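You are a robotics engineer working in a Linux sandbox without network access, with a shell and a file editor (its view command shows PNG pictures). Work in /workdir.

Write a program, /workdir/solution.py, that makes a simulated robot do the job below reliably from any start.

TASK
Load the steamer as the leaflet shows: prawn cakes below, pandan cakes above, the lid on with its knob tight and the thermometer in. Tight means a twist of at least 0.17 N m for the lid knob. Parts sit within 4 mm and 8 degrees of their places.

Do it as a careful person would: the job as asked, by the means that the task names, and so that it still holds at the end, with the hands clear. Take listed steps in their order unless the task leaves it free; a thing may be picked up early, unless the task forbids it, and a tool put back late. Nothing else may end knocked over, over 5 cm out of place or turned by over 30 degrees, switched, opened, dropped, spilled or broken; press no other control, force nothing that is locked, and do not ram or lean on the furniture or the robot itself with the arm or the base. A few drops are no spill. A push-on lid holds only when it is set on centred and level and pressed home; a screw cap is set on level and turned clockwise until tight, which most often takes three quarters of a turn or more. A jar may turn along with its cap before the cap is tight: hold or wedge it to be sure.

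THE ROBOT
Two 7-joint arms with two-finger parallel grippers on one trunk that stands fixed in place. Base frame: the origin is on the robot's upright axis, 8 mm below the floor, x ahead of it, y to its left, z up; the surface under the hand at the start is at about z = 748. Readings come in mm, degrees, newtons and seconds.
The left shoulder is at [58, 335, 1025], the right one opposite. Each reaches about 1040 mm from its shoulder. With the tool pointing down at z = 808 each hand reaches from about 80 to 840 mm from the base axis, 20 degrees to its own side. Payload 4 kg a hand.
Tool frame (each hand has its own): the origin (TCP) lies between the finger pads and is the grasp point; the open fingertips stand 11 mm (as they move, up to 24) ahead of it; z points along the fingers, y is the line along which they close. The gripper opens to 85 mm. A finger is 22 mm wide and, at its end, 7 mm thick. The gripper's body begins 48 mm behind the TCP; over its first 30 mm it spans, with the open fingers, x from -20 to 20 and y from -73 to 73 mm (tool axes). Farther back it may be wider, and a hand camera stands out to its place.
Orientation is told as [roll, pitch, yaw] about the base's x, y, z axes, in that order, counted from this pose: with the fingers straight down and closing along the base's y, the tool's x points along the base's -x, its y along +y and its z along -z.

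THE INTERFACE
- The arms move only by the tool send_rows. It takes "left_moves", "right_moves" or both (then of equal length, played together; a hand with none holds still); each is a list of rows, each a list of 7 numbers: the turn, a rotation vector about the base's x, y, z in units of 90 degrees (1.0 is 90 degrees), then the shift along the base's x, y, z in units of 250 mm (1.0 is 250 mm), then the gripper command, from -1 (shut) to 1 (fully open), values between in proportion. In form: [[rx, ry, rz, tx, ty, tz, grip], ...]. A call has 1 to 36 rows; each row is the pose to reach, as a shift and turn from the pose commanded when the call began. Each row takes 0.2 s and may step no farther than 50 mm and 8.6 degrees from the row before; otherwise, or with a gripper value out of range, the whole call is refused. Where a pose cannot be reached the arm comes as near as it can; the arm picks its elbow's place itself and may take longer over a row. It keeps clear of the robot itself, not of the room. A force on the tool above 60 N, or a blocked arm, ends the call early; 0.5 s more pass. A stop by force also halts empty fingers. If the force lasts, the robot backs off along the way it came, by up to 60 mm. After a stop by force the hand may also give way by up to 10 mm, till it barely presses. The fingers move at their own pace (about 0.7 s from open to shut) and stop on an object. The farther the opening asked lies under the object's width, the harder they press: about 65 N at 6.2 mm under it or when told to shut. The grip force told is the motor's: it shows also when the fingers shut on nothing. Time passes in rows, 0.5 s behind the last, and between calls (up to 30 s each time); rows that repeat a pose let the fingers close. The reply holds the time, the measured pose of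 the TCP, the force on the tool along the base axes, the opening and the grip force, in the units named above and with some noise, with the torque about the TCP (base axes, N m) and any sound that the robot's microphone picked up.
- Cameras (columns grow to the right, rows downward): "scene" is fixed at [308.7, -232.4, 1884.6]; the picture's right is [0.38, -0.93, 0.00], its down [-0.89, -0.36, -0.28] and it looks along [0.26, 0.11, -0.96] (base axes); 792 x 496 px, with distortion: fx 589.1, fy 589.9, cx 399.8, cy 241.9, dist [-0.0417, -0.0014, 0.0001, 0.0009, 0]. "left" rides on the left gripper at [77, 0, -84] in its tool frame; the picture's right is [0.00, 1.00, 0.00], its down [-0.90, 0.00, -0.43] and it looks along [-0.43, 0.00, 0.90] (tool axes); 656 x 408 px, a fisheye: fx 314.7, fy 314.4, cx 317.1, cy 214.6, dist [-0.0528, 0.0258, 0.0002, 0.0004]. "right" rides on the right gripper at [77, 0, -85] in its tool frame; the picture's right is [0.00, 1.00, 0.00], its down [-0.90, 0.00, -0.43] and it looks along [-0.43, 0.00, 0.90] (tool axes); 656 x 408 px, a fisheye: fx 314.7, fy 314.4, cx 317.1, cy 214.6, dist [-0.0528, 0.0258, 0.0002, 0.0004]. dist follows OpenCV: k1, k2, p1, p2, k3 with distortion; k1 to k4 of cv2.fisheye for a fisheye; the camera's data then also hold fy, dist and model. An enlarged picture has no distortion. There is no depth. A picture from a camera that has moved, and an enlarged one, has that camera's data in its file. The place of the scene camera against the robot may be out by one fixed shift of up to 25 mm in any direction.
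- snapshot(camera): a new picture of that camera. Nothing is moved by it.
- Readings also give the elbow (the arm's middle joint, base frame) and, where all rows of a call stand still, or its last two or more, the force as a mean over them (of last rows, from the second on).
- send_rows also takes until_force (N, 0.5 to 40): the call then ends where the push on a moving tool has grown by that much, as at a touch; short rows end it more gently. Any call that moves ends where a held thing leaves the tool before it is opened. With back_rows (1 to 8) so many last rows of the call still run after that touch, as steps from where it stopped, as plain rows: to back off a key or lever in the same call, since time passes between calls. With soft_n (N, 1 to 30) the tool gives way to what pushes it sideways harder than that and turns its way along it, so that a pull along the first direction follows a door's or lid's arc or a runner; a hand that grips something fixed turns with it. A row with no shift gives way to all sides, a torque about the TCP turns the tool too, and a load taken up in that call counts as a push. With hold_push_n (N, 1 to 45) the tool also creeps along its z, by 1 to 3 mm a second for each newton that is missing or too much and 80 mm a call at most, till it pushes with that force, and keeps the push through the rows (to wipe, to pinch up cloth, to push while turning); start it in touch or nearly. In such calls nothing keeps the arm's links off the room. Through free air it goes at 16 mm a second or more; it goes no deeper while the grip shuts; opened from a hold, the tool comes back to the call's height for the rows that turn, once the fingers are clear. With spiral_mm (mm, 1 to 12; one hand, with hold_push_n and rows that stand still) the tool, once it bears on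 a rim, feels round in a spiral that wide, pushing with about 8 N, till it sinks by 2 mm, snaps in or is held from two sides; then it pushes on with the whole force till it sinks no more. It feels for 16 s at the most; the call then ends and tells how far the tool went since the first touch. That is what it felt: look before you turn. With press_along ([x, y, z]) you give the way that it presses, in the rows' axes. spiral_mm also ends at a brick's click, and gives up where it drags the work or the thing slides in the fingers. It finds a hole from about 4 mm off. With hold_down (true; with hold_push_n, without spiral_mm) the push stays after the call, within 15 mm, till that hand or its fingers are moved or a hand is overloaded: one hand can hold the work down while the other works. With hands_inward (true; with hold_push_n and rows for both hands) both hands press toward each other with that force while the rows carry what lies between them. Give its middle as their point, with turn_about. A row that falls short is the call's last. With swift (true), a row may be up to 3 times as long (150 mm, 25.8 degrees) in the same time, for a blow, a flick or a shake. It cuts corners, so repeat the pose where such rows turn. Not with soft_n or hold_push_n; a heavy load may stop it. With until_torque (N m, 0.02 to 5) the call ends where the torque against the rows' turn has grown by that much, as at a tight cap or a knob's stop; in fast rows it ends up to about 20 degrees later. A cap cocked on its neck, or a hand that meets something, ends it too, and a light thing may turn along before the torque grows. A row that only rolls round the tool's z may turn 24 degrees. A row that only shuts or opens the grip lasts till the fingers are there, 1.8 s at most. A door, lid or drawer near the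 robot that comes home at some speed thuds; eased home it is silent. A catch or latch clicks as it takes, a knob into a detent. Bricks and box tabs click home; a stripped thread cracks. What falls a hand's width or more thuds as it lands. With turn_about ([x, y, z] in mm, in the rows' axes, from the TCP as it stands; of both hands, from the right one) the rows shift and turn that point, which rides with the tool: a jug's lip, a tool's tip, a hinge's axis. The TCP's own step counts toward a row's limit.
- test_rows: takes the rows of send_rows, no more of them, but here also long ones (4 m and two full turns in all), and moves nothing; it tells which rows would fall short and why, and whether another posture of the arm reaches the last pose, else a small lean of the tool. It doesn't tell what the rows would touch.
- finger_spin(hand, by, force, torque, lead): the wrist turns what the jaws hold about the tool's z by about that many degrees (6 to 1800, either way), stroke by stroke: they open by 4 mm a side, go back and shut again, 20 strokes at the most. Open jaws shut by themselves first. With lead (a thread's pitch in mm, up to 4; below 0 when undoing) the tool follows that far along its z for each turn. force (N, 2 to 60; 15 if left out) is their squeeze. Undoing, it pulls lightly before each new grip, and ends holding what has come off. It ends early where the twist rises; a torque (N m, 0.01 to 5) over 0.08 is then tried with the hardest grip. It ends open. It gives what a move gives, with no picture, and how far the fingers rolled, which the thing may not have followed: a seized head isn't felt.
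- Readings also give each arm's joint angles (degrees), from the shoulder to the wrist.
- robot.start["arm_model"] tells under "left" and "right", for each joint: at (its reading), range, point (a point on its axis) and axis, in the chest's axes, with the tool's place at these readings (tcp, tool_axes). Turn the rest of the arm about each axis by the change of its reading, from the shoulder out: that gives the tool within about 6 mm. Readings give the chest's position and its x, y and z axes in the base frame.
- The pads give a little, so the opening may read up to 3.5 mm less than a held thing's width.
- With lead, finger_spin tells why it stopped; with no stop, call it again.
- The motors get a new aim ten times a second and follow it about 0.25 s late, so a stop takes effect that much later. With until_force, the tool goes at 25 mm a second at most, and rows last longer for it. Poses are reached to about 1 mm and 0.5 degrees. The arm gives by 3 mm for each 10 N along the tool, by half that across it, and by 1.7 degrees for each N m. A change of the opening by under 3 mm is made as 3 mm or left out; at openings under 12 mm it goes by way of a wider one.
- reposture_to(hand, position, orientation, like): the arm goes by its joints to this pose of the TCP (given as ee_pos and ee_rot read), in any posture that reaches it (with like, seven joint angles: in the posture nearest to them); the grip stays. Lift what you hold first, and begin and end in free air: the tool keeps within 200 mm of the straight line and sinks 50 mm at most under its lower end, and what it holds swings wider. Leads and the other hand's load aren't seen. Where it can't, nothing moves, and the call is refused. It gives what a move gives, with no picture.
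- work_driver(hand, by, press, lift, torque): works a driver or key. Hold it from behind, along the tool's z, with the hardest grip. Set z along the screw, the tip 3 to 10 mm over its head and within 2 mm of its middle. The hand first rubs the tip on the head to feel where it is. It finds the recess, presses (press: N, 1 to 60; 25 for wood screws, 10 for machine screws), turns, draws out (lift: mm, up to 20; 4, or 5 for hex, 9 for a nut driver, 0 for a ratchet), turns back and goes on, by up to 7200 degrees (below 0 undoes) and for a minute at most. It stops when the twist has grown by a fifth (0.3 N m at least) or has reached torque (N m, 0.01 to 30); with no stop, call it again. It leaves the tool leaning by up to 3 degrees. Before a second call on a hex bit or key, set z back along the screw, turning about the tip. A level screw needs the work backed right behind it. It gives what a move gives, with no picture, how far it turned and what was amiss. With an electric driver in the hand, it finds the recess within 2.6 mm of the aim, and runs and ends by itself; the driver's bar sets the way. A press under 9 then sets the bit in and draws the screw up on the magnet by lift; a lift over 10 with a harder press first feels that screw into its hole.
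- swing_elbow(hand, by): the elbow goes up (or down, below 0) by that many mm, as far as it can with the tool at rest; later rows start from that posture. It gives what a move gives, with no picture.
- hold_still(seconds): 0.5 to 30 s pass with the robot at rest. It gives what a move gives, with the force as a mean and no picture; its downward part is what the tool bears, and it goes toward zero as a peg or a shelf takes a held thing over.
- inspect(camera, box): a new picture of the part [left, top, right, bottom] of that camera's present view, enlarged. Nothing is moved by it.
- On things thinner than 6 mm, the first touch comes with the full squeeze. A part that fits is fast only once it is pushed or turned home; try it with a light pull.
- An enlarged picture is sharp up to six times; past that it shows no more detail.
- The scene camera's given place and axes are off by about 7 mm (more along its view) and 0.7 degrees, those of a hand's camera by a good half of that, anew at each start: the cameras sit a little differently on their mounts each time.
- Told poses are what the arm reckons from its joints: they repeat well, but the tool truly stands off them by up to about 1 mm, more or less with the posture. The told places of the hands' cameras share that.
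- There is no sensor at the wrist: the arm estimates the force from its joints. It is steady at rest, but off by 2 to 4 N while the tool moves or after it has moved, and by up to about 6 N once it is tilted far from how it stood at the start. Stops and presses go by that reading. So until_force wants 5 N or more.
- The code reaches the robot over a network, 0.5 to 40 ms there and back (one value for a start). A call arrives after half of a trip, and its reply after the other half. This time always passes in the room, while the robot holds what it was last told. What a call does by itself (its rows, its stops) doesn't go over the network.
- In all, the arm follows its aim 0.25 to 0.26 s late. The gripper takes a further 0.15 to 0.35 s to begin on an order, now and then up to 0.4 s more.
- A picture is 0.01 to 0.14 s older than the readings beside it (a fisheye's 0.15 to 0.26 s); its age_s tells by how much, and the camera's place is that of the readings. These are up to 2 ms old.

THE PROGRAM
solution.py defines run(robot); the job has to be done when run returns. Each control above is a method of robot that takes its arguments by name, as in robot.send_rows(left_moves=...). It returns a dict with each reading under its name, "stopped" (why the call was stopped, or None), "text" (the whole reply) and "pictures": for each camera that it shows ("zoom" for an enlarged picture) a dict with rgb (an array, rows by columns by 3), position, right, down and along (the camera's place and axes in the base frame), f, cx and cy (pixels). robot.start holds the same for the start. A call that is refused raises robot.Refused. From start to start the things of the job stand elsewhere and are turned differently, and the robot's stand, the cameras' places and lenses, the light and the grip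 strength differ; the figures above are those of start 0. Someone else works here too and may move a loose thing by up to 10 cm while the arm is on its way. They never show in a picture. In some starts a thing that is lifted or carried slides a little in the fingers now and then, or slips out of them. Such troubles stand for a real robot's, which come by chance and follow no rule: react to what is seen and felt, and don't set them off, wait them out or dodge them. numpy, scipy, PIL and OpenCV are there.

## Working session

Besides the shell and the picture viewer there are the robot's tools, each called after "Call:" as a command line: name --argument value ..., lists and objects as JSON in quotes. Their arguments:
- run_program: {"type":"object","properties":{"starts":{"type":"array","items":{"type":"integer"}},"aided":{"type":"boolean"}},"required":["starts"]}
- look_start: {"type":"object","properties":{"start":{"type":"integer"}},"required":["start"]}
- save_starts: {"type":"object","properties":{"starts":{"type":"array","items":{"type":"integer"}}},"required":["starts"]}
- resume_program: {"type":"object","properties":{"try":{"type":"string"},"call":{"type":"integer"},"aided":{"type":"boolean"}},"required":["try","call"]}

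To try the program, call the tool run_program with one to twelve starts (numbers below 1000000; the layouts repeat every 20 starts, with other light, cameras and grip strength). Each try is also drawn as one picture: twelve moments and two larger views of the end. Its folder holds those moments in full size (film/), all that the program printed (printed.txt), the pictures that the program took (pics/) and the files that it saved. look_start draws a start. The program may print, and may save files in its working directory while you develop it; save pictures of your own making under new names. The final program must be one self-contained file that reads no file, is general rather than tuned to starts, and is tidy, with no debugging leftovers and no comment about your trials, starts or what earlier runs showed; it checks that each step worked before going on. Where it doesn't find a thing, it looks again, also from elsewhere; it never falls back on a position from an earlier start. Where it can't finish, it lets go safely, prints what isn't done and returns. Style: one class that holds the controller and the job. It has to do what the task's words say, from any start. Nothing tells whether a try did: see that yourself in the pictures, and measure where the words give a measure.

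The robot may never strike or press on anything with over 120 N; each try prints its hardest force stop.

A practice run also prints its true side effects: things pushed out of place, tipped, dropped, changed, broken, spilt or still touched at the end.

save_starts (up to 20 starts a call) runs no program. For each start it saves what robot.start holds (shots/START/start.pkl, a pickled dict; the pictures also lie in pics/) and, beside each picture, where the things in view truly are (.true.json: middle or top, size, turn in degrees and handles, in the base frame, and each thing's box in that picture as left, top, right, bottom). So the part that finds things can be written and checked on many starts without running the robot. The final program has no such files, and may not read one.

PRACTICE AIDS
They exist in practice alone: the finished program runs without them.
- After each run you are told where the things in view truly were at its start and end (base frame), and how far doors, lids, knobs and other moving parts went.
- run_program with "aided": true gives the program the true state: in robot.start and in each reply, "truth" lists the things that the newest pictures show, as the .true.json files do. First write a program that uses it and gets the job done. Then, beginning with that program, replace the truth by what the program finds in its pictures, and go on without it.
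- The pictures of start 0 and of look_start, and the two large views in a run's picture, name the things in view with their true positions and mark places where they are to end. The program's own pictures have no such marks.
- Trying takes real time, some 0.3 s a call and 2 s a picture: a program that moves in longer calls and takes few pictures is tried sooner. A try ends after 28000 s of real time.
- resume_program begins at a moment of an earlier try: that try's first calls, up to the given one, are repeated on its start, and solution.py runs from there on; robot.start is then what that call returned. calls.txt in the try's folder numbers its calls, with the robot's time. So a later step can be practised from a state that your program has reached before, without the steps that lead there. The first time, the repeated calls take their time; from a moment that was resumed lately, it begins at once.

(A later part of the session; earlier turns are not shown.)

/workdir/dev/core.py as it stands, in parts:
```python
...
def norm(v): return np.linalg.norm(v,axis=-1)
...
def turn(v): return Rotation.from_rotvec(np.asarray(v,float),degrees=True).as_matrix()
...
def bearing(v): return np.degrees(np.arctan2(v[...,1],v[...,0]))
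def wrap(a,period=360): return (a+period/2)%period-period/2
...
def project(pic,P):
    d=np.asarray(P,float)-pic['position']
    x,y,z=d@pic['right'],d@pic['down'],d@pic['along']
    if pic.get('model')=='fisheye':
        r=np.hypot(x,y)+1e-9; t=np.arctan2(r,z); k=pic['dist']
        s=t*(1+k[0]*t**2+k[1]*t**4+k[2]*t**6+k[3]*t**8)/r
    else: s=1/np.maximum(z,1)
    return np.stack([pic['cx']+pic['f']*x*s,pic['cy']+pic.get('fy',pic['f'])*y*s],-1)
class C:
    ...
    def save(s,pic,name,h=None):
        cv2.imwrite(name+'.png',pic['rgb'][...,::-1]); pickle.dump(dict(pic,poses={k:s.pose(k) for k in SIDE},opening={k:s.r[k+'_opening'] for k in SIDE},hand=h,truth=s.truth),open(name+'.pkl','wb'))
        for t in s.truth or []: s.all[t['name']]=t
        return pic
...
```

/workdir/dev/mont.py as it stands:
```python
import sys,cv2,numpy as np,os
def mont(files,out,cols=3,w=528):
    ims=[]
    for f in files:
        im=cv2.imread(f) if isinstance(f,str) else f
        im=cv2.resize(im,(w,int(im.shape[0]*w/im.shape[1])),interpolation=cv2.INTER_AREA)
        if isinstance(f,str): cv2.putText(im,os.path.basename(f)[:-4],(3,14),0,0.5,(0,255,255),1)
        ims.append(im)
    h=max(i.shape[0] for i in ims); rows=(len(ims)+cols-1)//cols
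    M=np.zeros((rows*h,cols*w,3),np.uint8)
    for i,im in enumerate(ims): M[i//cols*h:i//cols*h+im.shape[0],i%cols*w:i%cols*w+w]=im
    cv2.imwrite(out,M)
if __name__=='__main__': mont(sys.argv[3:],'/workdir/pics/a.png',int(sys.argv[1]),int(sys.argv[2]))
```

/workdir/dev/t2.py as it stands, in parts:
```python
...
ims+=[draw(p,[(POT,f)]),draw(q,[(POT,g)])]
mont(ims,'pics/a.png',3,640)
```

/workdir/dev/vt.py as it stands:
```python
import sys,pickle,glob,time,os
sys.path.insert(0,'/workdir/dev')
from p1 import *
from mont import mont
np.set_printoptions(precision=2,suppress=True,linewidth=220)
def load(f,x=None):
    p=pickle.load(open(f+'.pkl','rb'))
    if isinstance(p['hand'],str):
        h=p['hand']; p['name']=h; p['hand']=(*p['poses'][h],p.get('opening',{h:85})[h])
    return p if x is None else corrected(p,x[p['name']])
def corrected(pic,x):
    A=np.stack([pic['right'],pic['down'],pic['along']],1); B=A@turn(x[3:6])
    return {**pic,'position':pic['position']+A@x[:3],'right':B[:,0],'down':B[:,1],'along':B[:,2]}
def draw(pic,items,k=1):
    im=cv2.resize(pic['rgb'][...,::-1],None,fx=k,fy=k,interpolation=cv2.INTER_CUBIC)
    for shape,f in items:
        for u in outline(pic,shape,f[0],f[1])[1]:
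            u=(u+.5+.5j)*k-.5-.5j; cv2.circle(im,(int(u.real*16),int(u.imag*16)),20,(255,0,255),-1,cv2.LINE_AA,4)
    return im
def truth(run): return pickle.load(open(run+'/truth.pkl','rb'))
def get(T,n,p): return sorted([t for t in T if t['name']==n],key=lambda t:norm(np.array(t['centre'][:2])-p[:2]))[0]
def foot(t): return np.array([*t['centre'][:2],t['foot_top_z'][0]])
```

```bash
cd /workdir && python3 - <<'E'
s=open('dev/p1.py').read()
a=s.index('TIER = Shape'); b=s.index('SLIDE, SLIDE_TURN')
s=s[:a]+'''HANDLE = np.vstack([line([-14, y, 53], [14, y, 53], 8) for y in (116.3, 125.3)]
                   + [line([s * x, 103, 53], [s * (x - 1.1), 113, 53], 8) for x in (20.7, 29.7) for s in (1, -1)])
BOARD = np.array([[0, 210, 0], [0, -210, 0], [134, -210, 265], [134, 210, 265]], float)

POT = Shape(np.vstack([ring(92.9, 76, 50), ring(95.1, 76, 50), HANDLE, HANDLE * [1, -1, 1, 1, -1, 1]]), [])
TIER = Shape(np.vstack([ring(92.9, 46, 50), ring(95.1, 46, 50)] + [ring(17, 12.5, 24, hole) for hole in HOLES]
                       + [ring(1.8, 12.5, 4, vent) for vent in VENTS]), [])
CUP = Shape(np.vstack([ring(23.5, 26, 60), ring(21.8, 26, 36)]), [])
LID = Shape(np.vstack([ring(95.6, 9, 50), ring(89.4, 9, 50), ring(9.9, 40, 24), ring(7.9, 35, 24, 56 * X)]), [])
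KNOB = Shape(ring(15.9, 24, 48), [])
GAUGE = Shape(np.vstack([ring(17, -6, 36), ring(17, 6, 36)]), [(17, -6, 6), (2, 6, 33)])
LEAFLET = Shape(np.vstack([line(BOARD[k - 1], BOARD[k], 30) for k in range(4)]), [])

'''+s[b:]
open('dev/p1.py','w').write(s)
E
cat >> dev/vt.py <<'E'
import json
def shot(s,h):
    st=pickle.load(open(f'/workdir/shots/{s}/start.pkl','rb')); p=dict(st['pictures'][h])
    p['hand']=(np.array(st[h+'_ee_pos']),Rotation.from_euler('xyz',st[h+'_ee_rot'],degrees=True).as_matrix()@np.diag([-1.,1,-1]),85)
    T={}
    for c in('scene','left','right'):
        for t in json.load(open(f'/workdir/shots/{s}/pics/000_{c}.true.json'))['things']: T[(t['name'],tuple(t['centre']))]=t
    return p,list(T.values())
SHOTS=list(range(20))+list(range(200,260))
E
cat > dev/t4.py <<'E'
from vt import *
rows=[]; miss=[]; t0=time.time(); n=0
for s in SHOTS:
  for h in('left','right'):
    p,T=shot(s,h); z=T[0]['foot_top_z'][0]; cups=[t for t in T if 'cake' in t['name']]; got=set()
    for c in circles(p,23,z+26,.3)[:25]:
        f=refine([p],CUP,c-Z*26,UPRIGHT,SLIDE,(.5,))
        col=lambda P: np.log(sample(p['rgb'],project(p,f.at+P[:,:3]))[0]+8.)
        a=np.median(col(ring(17,20.5,24)),0); b=np.mean(col(np.vstack([ring(4,23,8),ring(8,23,16)])),0)
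        d=[norm(foot(t)-f.at) for t in cups]; i=int(np.argmin(d)); k=(1 if 'prawn' in cups[i]['name'] else 2) if d[i]<20 else 0
        if k: got.add(i)
        rows.append((k,f.score,a[1]-a[0],a[1]-a[2],(b[0]-b[1])-(a[0]-a[1]),(b[0]-b[2])-(a[0]-a[2]),s,h=='left',*f.at[:2]))
    for i,t in enumerate(cups):
        c=foot(t)
        if in_sight(p,c+ring(30,26,12)[:,:3]).all() and norm(flat(c-p['position']))<1.0*(p['position'][2]-z):
            n+=1
            if i not in got: miss.append((s,h,t['centre']))
print(time.time()-t0,n,miss); R=np.array(rows); np.save('/tmp/R.npy',R)
for k in range(3):
    r=R[R[:,0]==k]; print(k,len(r)); print(np.percentile(r[:,1:6],[0,1,5,50,95,99,100],axis=0).T)
print(R[(R[:,0]==0)&(R[:,1]>.55)&(R[:,4]>.08)][:30])
E
python3 dev/t4.py
```

```text
37.78572630882263 857 []
0 1080
[[ 0.3   0.32  0.36  0.48  0.63  0.72  0.83]
 [-0.67 -0.53 -0.4  -0.14 -0.01  0.04  0.17]
 [-0.07  0.01  0.06  0.21  0.57  0.77  1.04]
 [-0.52 -0.29 -0.12  0.07  0.26  0.35  0.46]
 [-1.1  -0.4  -0.18  0.15  0.51  0.68  1.  ]]
1 492
[[ 0.42  0.46  0.52  0.66  0.78  0.82  0.85]
 [-0.44 -0.28 -0.18 -0.06  0.01  0.05  0.09]
 [-0.03 -0.    0.02  0.12  0.25  0.32  0.39]
 [-0.24 -0.14  0.06  0.21  0.27  0.29  0.31]
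 [-0.4  -0.19  0.11  0.39  0.53  0.59  0.67]]
2 668
[[ 0.43  0.52  0.59  0.72  0.84  0.86  0.9 ]
 [-0.46 -0.13  0.1   0.24  0.36  0.41  0.46]
 [ 0.1   0.25  0.34  0.62  0.89  0.99  1.13]
 [-0.49 -0.2   0.12  0.26  0.34  0.38  0.41]
 [-0.46 -0.17  0.01  0.14  0.28  0.35  0.4 ]]
[[   0.      0.55   -0.13    0.26    0.16    0.23    1.      1.    626.09  205.05]
 [   0.      0.57   -0.24    0.17    0.08    0.11    2.      0.    643.25   96.16]
 [   0.      0.61   -0.08    0.2     0.12    0.16    3.      1.    472.86 -217.46]
 [   0.      0.57   -0.12    0.      0.09    0.24    4.      0.    557.2   191.23]
 [   0.      0.56   -0.2     0.18    0.15    0.12    7.      0.    648.71  238.71]
 [   0.      0.56   -0.06    0.27    0.13    0.42    8.      0.    585.07  161.1 ]
 [   0.      0.56   -0.04    0.25    0.15    0.18   12.      0.    647.34 -218.19]
 [   0.      0.55   -0.22    0.29    0.16    0.44   13.      1.    431.25   -9.15]
 [   0.      0.66   -0.11    0.14    0.15    0.24   14.      1.    670.49  -49.85]
 [   0.      0.58    0.05    0.11    0.22    0.45   17.      0.    522.13  173.75]
 [   0.      0.56    0.04    0.16    0.21    0.42   17.      0.    623.98 -214.5 ]
 [   0.      0.64    0.17    0.56    0.19    0.18   18.      0.    682.17  185.71]
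 [   0.      0.6    -0.12    0.28    0.14    0.29   19.      0.    693.63   61.61]
 [   0.      0.56   -0.15    0.14    0.16    0.17  201.      1.    654.59 -245.85]
 [   0.      0.57   -0.08    0.18    0.08    0.35  203.      1.    566.27 -264.87]
 [   0.      0.59   -0.04    0.16    0.14    0.62  204.      1.    653.7  -202.5 ]
 [   0.      0.58   -0.15    0.13    0.1     0.51  204.      0.    646.44  138.72]
 [   0.      0.56   -0.19    0.16    0.11    0.2   206.      0.    561.16  217.81]
 [   0.      0.58   -0.23    0.21    0.08    0.03  208.      0.    657.64   96.94]
 [   0.      0.63   -0.13    0.19    0.12    0.08  209.      0.    672.95  145.28]
 [   0.      0.55   -0.06    0.18    0.22    0.37  210.      0.    515.07  245.93]
 [   0.      0.55   -0.09    0.17    0.09    0.2   213.      1.    549.26 -174.36]
 [   0.      0.58   -0.21    0.2     0.12    0.11  218.      1.    557.09 -302.95]
 [   0.      0.57   -0.21    0.17    0.12    0.4   219.      1.    666.27 -285.32]
 [   0.      0.57   -0.1     0.15    0.23    0.68  219.      0.    600.89   86.95]
 [   0.      0.58   -0.1     0.14    0.1     0.37  221.      1.    630.22  206.96]
 [   0.      0.6    -0.05    0.15    0.09    0.14  224.      0.    552.6   185.72]
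 [   0.      0.57   -0.      0.14    0.15    0.28  224.      0.    548.25  199.59]
 [   0.      0.55   -0.07    0.13    0.14    0.26  225.      1.    651.17  286.58]
 [   0.      0.61   -0.11    0.13    0.13    0.34  225.      1.    692.29  329.63]]
```

```bash
cd /workdir && cat > dev/t4.py <<'E'
from vt import *
rows=[]; t0=time.time(); ims=[]
def agree(p,shape,f,grain=.4):
    P,u,n,tot=outline(p,shape,f.at,f.axes); k=shrink_for(p,f.at,grain); F=edges_at(p,k); u=(u+.5+.5j)/k-.5-.5j
    if len(u)==0: return 0
    v=sample(F.real,u)+1j*sample(F.imag,u)
    return (v/(abs(v)+.005)*np.conj(n)**2).real.sum()/max(len(u),tot/2)
for s in SHOTS:
  for h in('left','right'):
    p,T=shot(s,h); z=T[0]['foot_top_z'][0]; cups=[t for t in T if 'cake' in t['name']]
    for c in circles(p,23.3,z+26,.35)[:25]:
        f=refine([p],CUP,c-Z*26,UPRIGHT,SLIDE,(.5,))
        if norm(flat(c-p['position']))>1.0*(p['position'][2]-z): continue
        col=lambda P: np.log(sample(p['rgb'],project(p,f.at+P[:,:3]))[0]+8.)
        a=np.median(col(ring(17,20.5,24)),0); b=np.mean(col(np.vstack([ring(4,23,8),ring(8,23,16)])),0)
        d=[norm(foot(t)-f.at) for t in cups]; i=int(np.argmin(d)); k=(1 if 'prawn' in cups[i]['name'] else 2) if d[i]<20 else 0
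        if not in_sight(p,f.at+ring(20,26,12)[:,:3]).all(): continue
        sc=agree(p,Shape(ring(23.5,26,60),[]),f)
        rows.append((k,sc,a[1]-a[0],a[1]-a[2],(b[0]-b[1])-(a[0]-a[1]),(b[0]-b[2])-(a[0]-a[2]),s,h=='left',*f.at[:2]))
        if (k==0 and sc>.6) or (k and sc<.7) or (k==2 and a[1]-a[0]<.1) or (k and rows[-1][4]<.1):
            g=np.arange(-40,40,.7); im=sample(p['rgb'],project(p,c+X*g[:,None,None]+Y*g[None,:,None]))[...,::-1].copy(); cv2.putText(im,'%d %.2f %.2f'%(k,sc,rows[-1][4]),(2,10),0,.4,(255,0,255)); ims.append(im)
R=np.array(rows)
for k in range(3):
    r=R[R[:,0]==k]; print(k,len(r)); print(np.percentile(r[:,1:6],[0,1,5,50,95,99,100],axis=0).T)
print(len(ims)); mont(ims[:72],'pics/a.png',12,115)
E
python3 dev/t4.py
```

```text
0 348
[[ 0.35  0.38  0.41  0.49  0.65  0.74  0.81]
 [-0.52 -0.34 -0.24 -0.11 -0.01  0.03  0.05]
 [-0.07  0.    0.07  0.2   0.47  0.66  0.81]
 [-0.29 -0.19 -0.01  0.14  0.28  0.41  0.46]
 [-0.57 -0.25 -0.04  0.24  0.51  0.61  0.76]]
1 391
[[ 0.58  0.74  0.81  0.95  0.98  0.99  0.99]
 [-0.23 -0.19 -0.15 -0.05  0.02  0.05  0.09]
 [-0.01  0.    0.02  0.12  0.24  0.3   0.39]
 [ 0.07  0.12  0.15  0.21  0.28  0.29  0.31]
 [ 0.1   0.25  0.3   0.4   0.53  0.6   0.67]]
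2 513
[[ 0.39  0.56  0.81  0.91  0.95  0.97  0.97]
 [-0.2  -0.06  0.11  0.24  0.37  0.42  0.46]
 [ 0.09  0.26  0.35  0.63  0.91  0.99  1.13]
 [-0.28 -0.12  0.15  0.27  0.34  0.38  0.43]
 [-0.22 -0.17  0.02  0.13  0.25  0.31  0.38]]
77
```

View /workdir/pics/a.png

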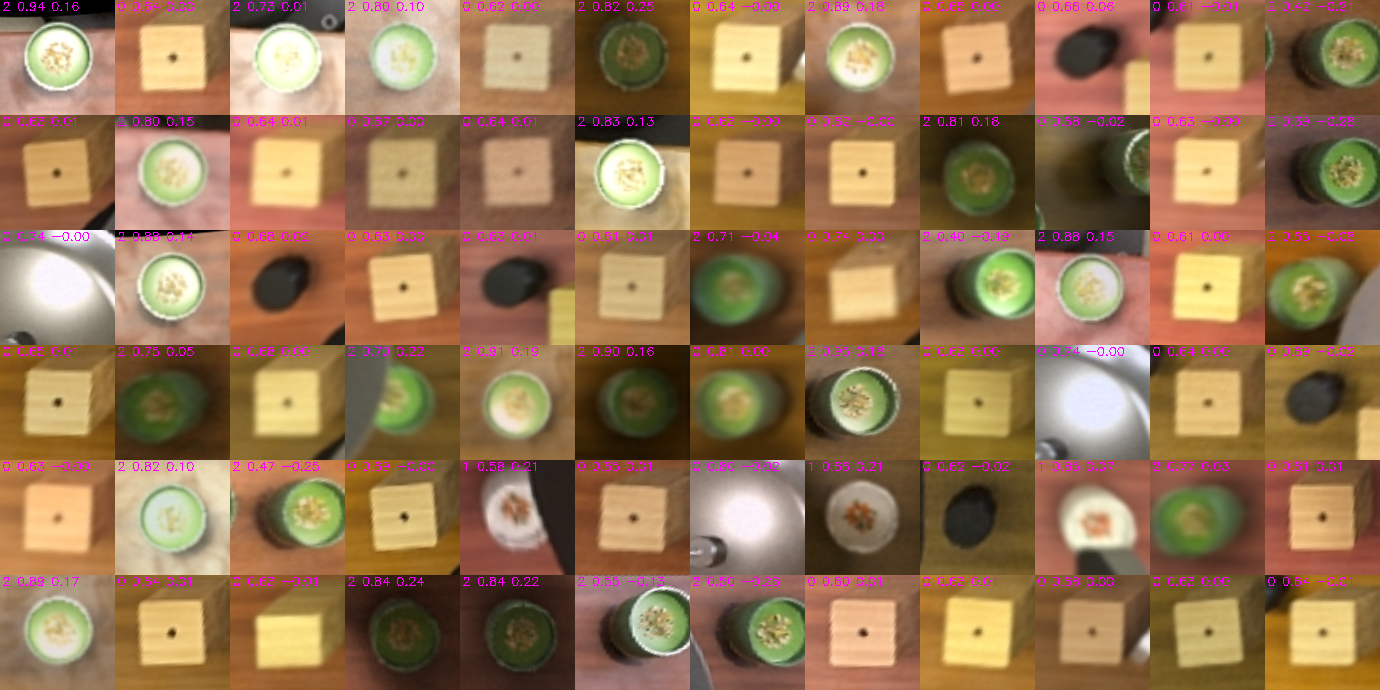

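```bash
cd /workdir && python3 - <<'E'
s=open('dev/p1.py').read()
a=s.index('def refine('); b=s.index('def fit(')
s=s[:a]+'''def agreement(pic, shape, at, axes):
    """How well a part's outline agrees with the picture's edges: near 1 when it is there, near 0 when not."""
    _, pixels, across, total = outline(pic, shape, at, axes)
    if len(pixels) < 8:
        return 0
    values = edges_across(pic, pixels, across, shrink_for(pic, at, 0.4))
    return (values.real / (abs(values) + 0.005)).sum() / max(len(pixels), total / 2)


def refine(pics, shape, at, axes, free, grains=(0.8, 0.4, 0.2)):
    """Moves a part's outline onto the edges; free lists which of three shifts and three turns may change."""
    for grain in np.repeat(grains, 4):
        matrix, pull = 0.02 * np.eye(len(free)), np.zeros(len(free))
        for pic in pics:
            points, pixels, across, _ = outline(pic, shape, at, axes)
            if len(points) < 8:
                continue
            shrink, size = shrink_for(pic, at, grain), norm(at - pic["position"]) / pic["f"]
            gap, clear = nearest_edges(pic, pixels, across, shrink)
            nudges = [UPRIGHT[k] if k < 3 else np.radians(np.cross(UPRIGHT[k - 3], points - at)) for k in free]
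            slopes = size * np.array([((project(pic, points + n) - pixels) / across).real for n in nudges])
            weighted = slopes * clear / (1 + (gap / shrink / 1.5) ** 4)
            matrix, pull = matrix + weighted @ slopes.T, pull + weighted @ gap * size
        step = np.zeros(6)
        step[free] = np.linalg.solve(matrix, pull)
        at, axes = at + step[:3], turn(step[3:]) @ axes
    return Found(at, axes, np.mean([agreement(pic, shape, at, axes) for pic in pics]))


'''+s[b:]
s=s.replace('''    field = edges_at(pic, shrink)
    spots = (pixels[:, None] + 0.5 + 0.5j) / shrink - 0.5 - 0.5j + across[:, None] * steps
    values = sample(field.real, spots) + 1j * sample(field.imag, spots)
    strength = np.sqrt(np.maximum(2 * (values * np.conj(across[:, None]) ** 2).real - abs(values), 0))
''','''    values = edges_across(pic, pixels[:, None] + across[:, None] * steps, across[:, None], shrink)
    strength = np.sqrt(np.maximum(2 * values.real - abs(values), 0))
''').replace('''def nearest_edges(''','''def edges_across(pic, pixels, across, shrink):
    """The edge field at these pixels, turned so that an edge of the expected direction is real and positive."""
    field, spots = edges_at(pic, shrink), (pixels + 0.5 + 0.5j) / shrink - 0.5 - 0.5j
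    return (sample(field.real, spots) + 1j * sample(field.imag, spots)) * np.conj(across) ** 2


def nearest_edges(''')
open('dev/p1.py','w').write(s)
E
cat > dev/t4.py <<'E'
from vt import *
rows=[]; big={}
for s in SHOTS:
  for h in('left','right'):
    p,T=shot(s,h); z=T[0]['foot_top_z'][0]; cups=[t for t in T if 'cake' in t['name']]
    for c in circles(p,23.3,z+26,.5)[:25]:
        f=refine([p],CUP,c-Z*26,UPRIGHT,SLIDE,(.5,))
        if norm(flat(c-p['position']))>1.0*(p['position'][2]-z): continue
        col=lambda P: np.log(sample(p['rgb'],project(p,f.at+P[:,:3]))[0]+8.)
        A=col(np.vstack([ring(15,20.5,24),ring(18,22,24)])); a=np.median(A,0); B=col(np.vstack([ring(4,23,8),ring(8,23,16)])); b=B.mean(0)
        d=[norm(foot(t)-f.at) for t in cups]; i=int(np.argmin(d)); k=(1 if 'prawn' in cups[i]['name'] else 2) if d[i]<14 else 0
        if not in_sight(p,f.at+ring(20,26,12)[:,:3]).all(): continue
        g=np.percentile(A@[-1,2,-1],80)
        rows.append((k,f.score,g,(b-a)@[0,1,-1],g-(b-a)@[0,1,-1],(b-a)@[1,-1,0]))
    if s%2: continue
    for name,shape,r,zz,per in(('steamer pot',POT,94,76,180),('steamer tier',TIER,94,46,72),('steamer lid',LID,95.5,9,360),('lid knob',KNOB,16.5,24,6)):
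        L=[t for t in T if t['name']==name]; got=set(); t0=time.time()
        for c in circles(p,r,z+zz,.3 if r>50 else .6)[:4]:
            f=fit(p,shape,[(c-Z*zz,turn(Z*a)) for a in range(0,per,3)],6,[0,1,2,5] if r>50 else SLIDE)
            d=[norm(flat(foot(t)-f.at)) for t in L]+[99]; i=int(np.argmin(d)); ok=d[i]<14 and abs(wrap(bearing(f.axes[:,0])-L[i]['yaw'],per))<4
            if ok: got.add(i)
            if norm(flat(c-p['position']))<1.0*(p['position'][2]-z): big.setdefault((name,ok,d[i]<14),[]).append(f.score)
        big.setdefault((name,'time'),[]).append(time.time()-t0)
        for i,t in enumerate(L):
            c=foot(t)
            if i not in got and in_sight(p,c+ring(r,zz,12)[:,:3]).mean()>.8 and norm(flat(c-p['position']))<.9*(p['position'][2]-z): print('miss',s,h,name)
R=np.array(rows)
for k in range(3):
    r=R[R[:,0]==k]; print(k,len(r)); print(np.percentile(r[:,1:6],[0,1,5,50,95,99,100],axis=0).T)
for k in sorted(big,key=str): print(k,len(big[k]),np.percentile(big[k],[0,5,50,95,100]))
E
python3 dev/t4.py
```

```text
miss 4 right steamer pot
miss 4 right steamer lid
miss 6 right lid knob
miss 8 right steamer lid
miss 8 right lid knob
miss 10 right steamer lid
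miss 12 right steamer pot
miss 12 right steamer lid
miss 18 right steamer lid
miss 204 right steamer lid
miss 204 right lid knob
miss 206 right steamer lid
miss 206 right lid knob
miss 208 right lid knob
miss 210 right steamer lid
miss 214 right steamer lid
miss 216 right steamer lid
miss 218 right lid knob
miss 220 right steamer lid
miss 224 right steamer lid
miss 226 right lid knob
miss 228 right lid knob
miss 232 right lid knob
miss 234 right steamer lid
miss 240 left steamer tier
miss 244 right steamer lid
miss 246 right lid knob
miss 248 right steamer lid
miss 248 right lid knob
miss 250 right steamer lid
miss 252 right steamer lid
miss 254 left steamer pot
miss 254 right steamer lid
0 16
[[ 0.62  0.62  0.63  0.77  0.94  0.97  0.97]
 [ 0.03  0.03  0.03  0.13  1.15  1.18  1.19]
 [-0.54 -0.48 -0.26  0.02  0.27  0.3   0.31]
 [-0.24 -0.23 -0.19  0.09  1.34  1.44  1.47]
 [-0.02 -0.02 -0.01  0.07  0.31  0.31  0.32]]
1 384
[[ 0.58  0.69  0.77  0.9   0.97  0.97  0.98]
 [-0.09 -0.08 -0.03  0.08  0.19  0.24  0.31]
 [ 0.06  0.09  0.1   0.18  0.29  0.35  0.38]
 [-0.38 -0.29 -0.24 -0.11  0.01  0.04  0.07]
 [ 0.11  0.13  0.15  0.21  0.27  0.3   0.31]]
2 490
[[ 0.75  0.79  0.82  0.9   0.94  0.95  0.96]
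 [ 0.44  0.52  0.65  0.99  1.28  1.41  1.53]
 [-0.35 -0.3  -0.25 -0.12 -0.01  0.05  0.11]
 [ 0.44  0.56  0.7   1.1   1.48  1.59  1.69]
 [ 0.04  0.13  0.16  0.26  0.33  0.38  0.41]]
('lid knob', 'time') 80 [0.16 0.17 0.22 0.29 0.32]
('lid knob', False, False) 282 [0.95 0.97 0.99 0.99 1.  ]
('steamer lid', 'time') 80 [0.08 0.13 0.22 0.29 0.3 ]
('steamer lid', False, False) 178 [0.27 0.33 0.46 0.58 0.74]
('steamer lid', np.False_, np.True_) 16 [0.56 0.58 0.66 0.77 0.8 ]
('steamer lid', np.True_, np.True_) 15 [0.57 0.6  0.68 0.72 0.72]
('steamer pot', 'time') 80 [0.08 0.08 0.12 0.18 0.22]
('steamer pot', False, False) 108 [0.22 0.24 0.38 0.55 0.65]
('steamer pot', np.False_, np.True_) 8 [0.48 0.5  0.59 0.84 0.85]
('steamer pot', np.True_, np.True_) 72 [0.52 0.61 0.72 0.83 0.86]
('steamer tier', 'time') 80 [0.06 0.07 0.11 0.15 0.17]
('steamer tier', False, False) 123 [0.09 0.14 0.19 0.26 0.63]
('steamer tier', np.True_, np.True_) 84 [0.66 0.7  0.87 0.94 0.95]
```

```bash
cd /workdir && cat > dev/t5.py <<'E'
from vt import *
def rests(c): return [(c+Z*6,UPRIGHT)]+[(c+Z*z,turn(Z*a)@turn(Y*t)) for z,t in((17,90),(17.8,118)) for a in range(0,360,8)]
ims=[]
for run in sorted(glob.glob('runs/014*')):
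    T=truth(run); cal=pickle.load(open(run+'/cal.pkl','rb')); t=get(T,'thermometer',[0,0]); c=np.array([*t['centre'][:2],cal['zright']+.5])
    print(t['centre'],t['yaw'],t['tilt'])
    for n in('therm0','therm1','therm2','knob0','cal_right0'):
        p=load(run+'/'+n,cal); t0=time.time()
        cc=c if 'th' in n else foot(get(T,'lid knob' if 'kn' in n else 'steamer tier',[600,-300]))
        S=search(p,GAUGE,rests(cc),28); F=sorted([refine([p],GAUGE,f.at,f.axes,SLIDE_TURN) for f in S[:5]],key=lambda f:-f.score); f=F[0]
        other=[g.score for g in F if angle(g.axes[:,2],f.axes[:,2])>15]
        g=refine([p],GAUGE,f.at,f.axes,FREE,(.4,.2))
        print('  ',n,f.at+15*f.axes[:,2]-t['centre'],'tilt %.0f dir %.0f'%(angle(-Z,f.axes[:,2]),bearing(f.axes[:,2])),'%.2f %.2f other %.2f'%(S[0].score,f.score,max(other+[0])),'free',g.at-f.at,'%.1f %.2f'%(angle(f.axes[:,2],g.axes[:,2]),g.score),'%.2fs'%(time.time()-t0))
        if 'th' in n: ims.append(draw(p,[(GAUGE,f)])[100:556,100:556])
mont(ims,'pics/a.png',6,300)
E
python3 dev/t5.py
```

```text
[773.0, -511.0, 764.0] -31.0 90
   therm0 [-0.35  0.41  1.96] tilt 90 dir -120 0.67 0.67 other 0.42 free [ 0.06 -0.11 -0.54] 0.5 0.67 0.28s
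   therm1 [-0.41  0.32  1.96] tilt 90 dir -120 0.67 0.74 other 0.40 free [ 1.27 -0.08 -2.41] 1.0 0.75 0.23s
   therm2 [-0.09 -1.08  1.96] tilt 90 dir -120 0.71 0.78 other 0.45 free [ 0.32  0.9  -1.56] 0.4 0.82 0.23s
   knob0 [-25.88  81.02   5.  ] tilt 180 dir 0 0.86 0.92 other 0.47 free [ 0.22 -0.41 -4.75] 3.0 0.95 0.21s
   cal_right0 [-88.46 259.79  -5.24] tilt 62 dir -128 0.41 0.38 other 0.35 free [-0.1  -0.39  3.43] 0.3 0.37 0.26s
[649.0, -642.0, 752.0] -175.0 90
   therm0 [-0.   -0.52 -0.79] tilt 90 dir 94 0.68 0.70 other 0.45 free [-0.    0.12  4.1 ] 0.1 0.66 0.22s
   therm1 [-0.81  0.6  -0.79] tilt 90 dir 90 0.60 0.59 other 0.41 free [ 1.02 -0.65 -2.71] 1.3 0.52 0.28s
   therm2 [-1.32 -0.02 -0.79] tilt 90 dir 101 0.60 0.54 other 0.35 free [ 1.03  1.13 -3.12] 0.9 0.52 0.23s
   knob0 [ 91.6  194.25   4.  ] tilt 180 dir 0 0.82 0.92 other 0.45 free [-0.02  0.02  0.27] 0.3 0.92 0.26s
   cal_right0 [-50.38 362.84   4.  ] tilt 180 dir 0 0.37 0.30 other 0.22 free [ 0.    0.21 -2.56] 3.1 0.23 0.23s
[724.0, -460.0, 742.0] 102.0 62
   therm0 [ 0.45 -0.35 -0.46] tilt 62 dir -14 0.62 0.74 other 0.36 free [-0.34  0.22 -3.53] 0.8 0.78 0.18s
   therm1 [ 3.12  1.09 -0.46] tilt 62 dir -14 0.78 0.73 other 0.00 free [-0.07 -0.22 -0.31] 2.0 0.71 0.17s
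   therm2 [ 0.2  -0.45 -0.46] tilt 62 dir -17 0.63 0.69 other 0.31 free [-0.15 -1.17  2.03] 0.5 0.65 0.17s
   knob0 [-143.9  -115.13   11.  ] tilt 180 dir 0 0.86 0.93 other 0.42 free [-0.07  0.   -0.62] 1.1 0.94 0.17s
   cal_right0 [-103.71  148.99   11.  ] tilt 180 dir 0 0.43 0.38 other 0.27 free [ 0.42 -0.31  4.53] 3.2 0.41 0.17s
[402.0, -566.0, 754.0] 78.0 90
   therm0 [1.86 1.13 0.04] tilt 90 dir -12 0.62 0.75 other 0.49 free [ 0.06 -0.01 -1.28] 0.6 0.73 0.17s
   therm1 [1.18 0.97 0.04] tilt 90 dir -12 0.60 0.80 other 0.54 free [-0.63  0.4  -1.38] 0.2 0.85 0.17s
   therm2 [ 0.9  -1.13  0.04] tilt 90 dir -15 0.55 0.65 other 0.33 free [-1.39 -2.94  5.77] 1.5 0.64 0.17s
   knob0 [310.65 231.48   4.  ] tilt 180 dir 0 0.78 0.88 other 0.45 free [0.06 0.2  1.62] 0.8 0.88 0.17s
   cal_right0 [118.42 331.29  -6.24] tilt 62 dir -124 0.48 0.38 other 0.36 free [-0.21 -0.18  1.37] 0.7 0.38 0.16s
[489.0, -258.0, 747.0] 73.0 62
   therm0 [-0.5   0.57  0.27] tilt 62 dir -135 0.57 0.67 other 0.34 free [-0.13 -0.15 -1.93] 2.3 0.76 0.17s
   therm1 [0.43 0.26 0.27] tilt 62 dir -131 0.60 0.71 other 0.44 free [-2.27 -0.41 -4.92] 0.8 0.77 0.17s
   therm2 [-0.91  0.65  0.27] tilt 62 dir -137 0.64 0.70 other 0.34 free [-0.45 -4.44  8.94] 1.4 0.58 0.25s
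   knob0 [ 152.32 -136.98   11.  ] tilt 180 dir 0 0.89 0.94 other 0.45 free [0.26 0.01 0.15] 2.4 0.94 0.23s
   cal_right0 [120.86   3.4    6.  ] tilt 90 dir -110 0.36 0.31 other 0.30 free [ 0.03 -0.02 -0.19] 0.2 0.31 0.27s
[475.0, -213.0, 753.0] -115.0 90
   therm0 [-0.99  0.24  0.02] tilt 90 dir 153 0.63 0.71 other 0.47 free [-0.1   0.13 -2.55] 3.3 0.80 0.23s
   therm1 [-0.92 -1.44  0.02] tilt 90 dir 156 0.53 0.68 other 0.31 free [0.43 0.22 1.75] 1.2 0.64 0.23s
   therm2 [-1.52 -2.68  0.02] tilt 90 dir 158 0.50 0.61 other 0.47 free [-0.07  1.22 -2.67] 0.5 0.63 0.23s
   knob0 [418.9  -78.45   5.  ] tilt 180 dir 0 0.80 0.90 other 0.46 free [0.03 0.06 0.74] 1.0 0.90 0.25s
   cal_right0 [211.98  18.84  -5.24] tilt 62 dir -112 0.49 0.39 other 0.26 free [ 0.14 -0.37  2.16] 1.7 0.42 0.21s
```

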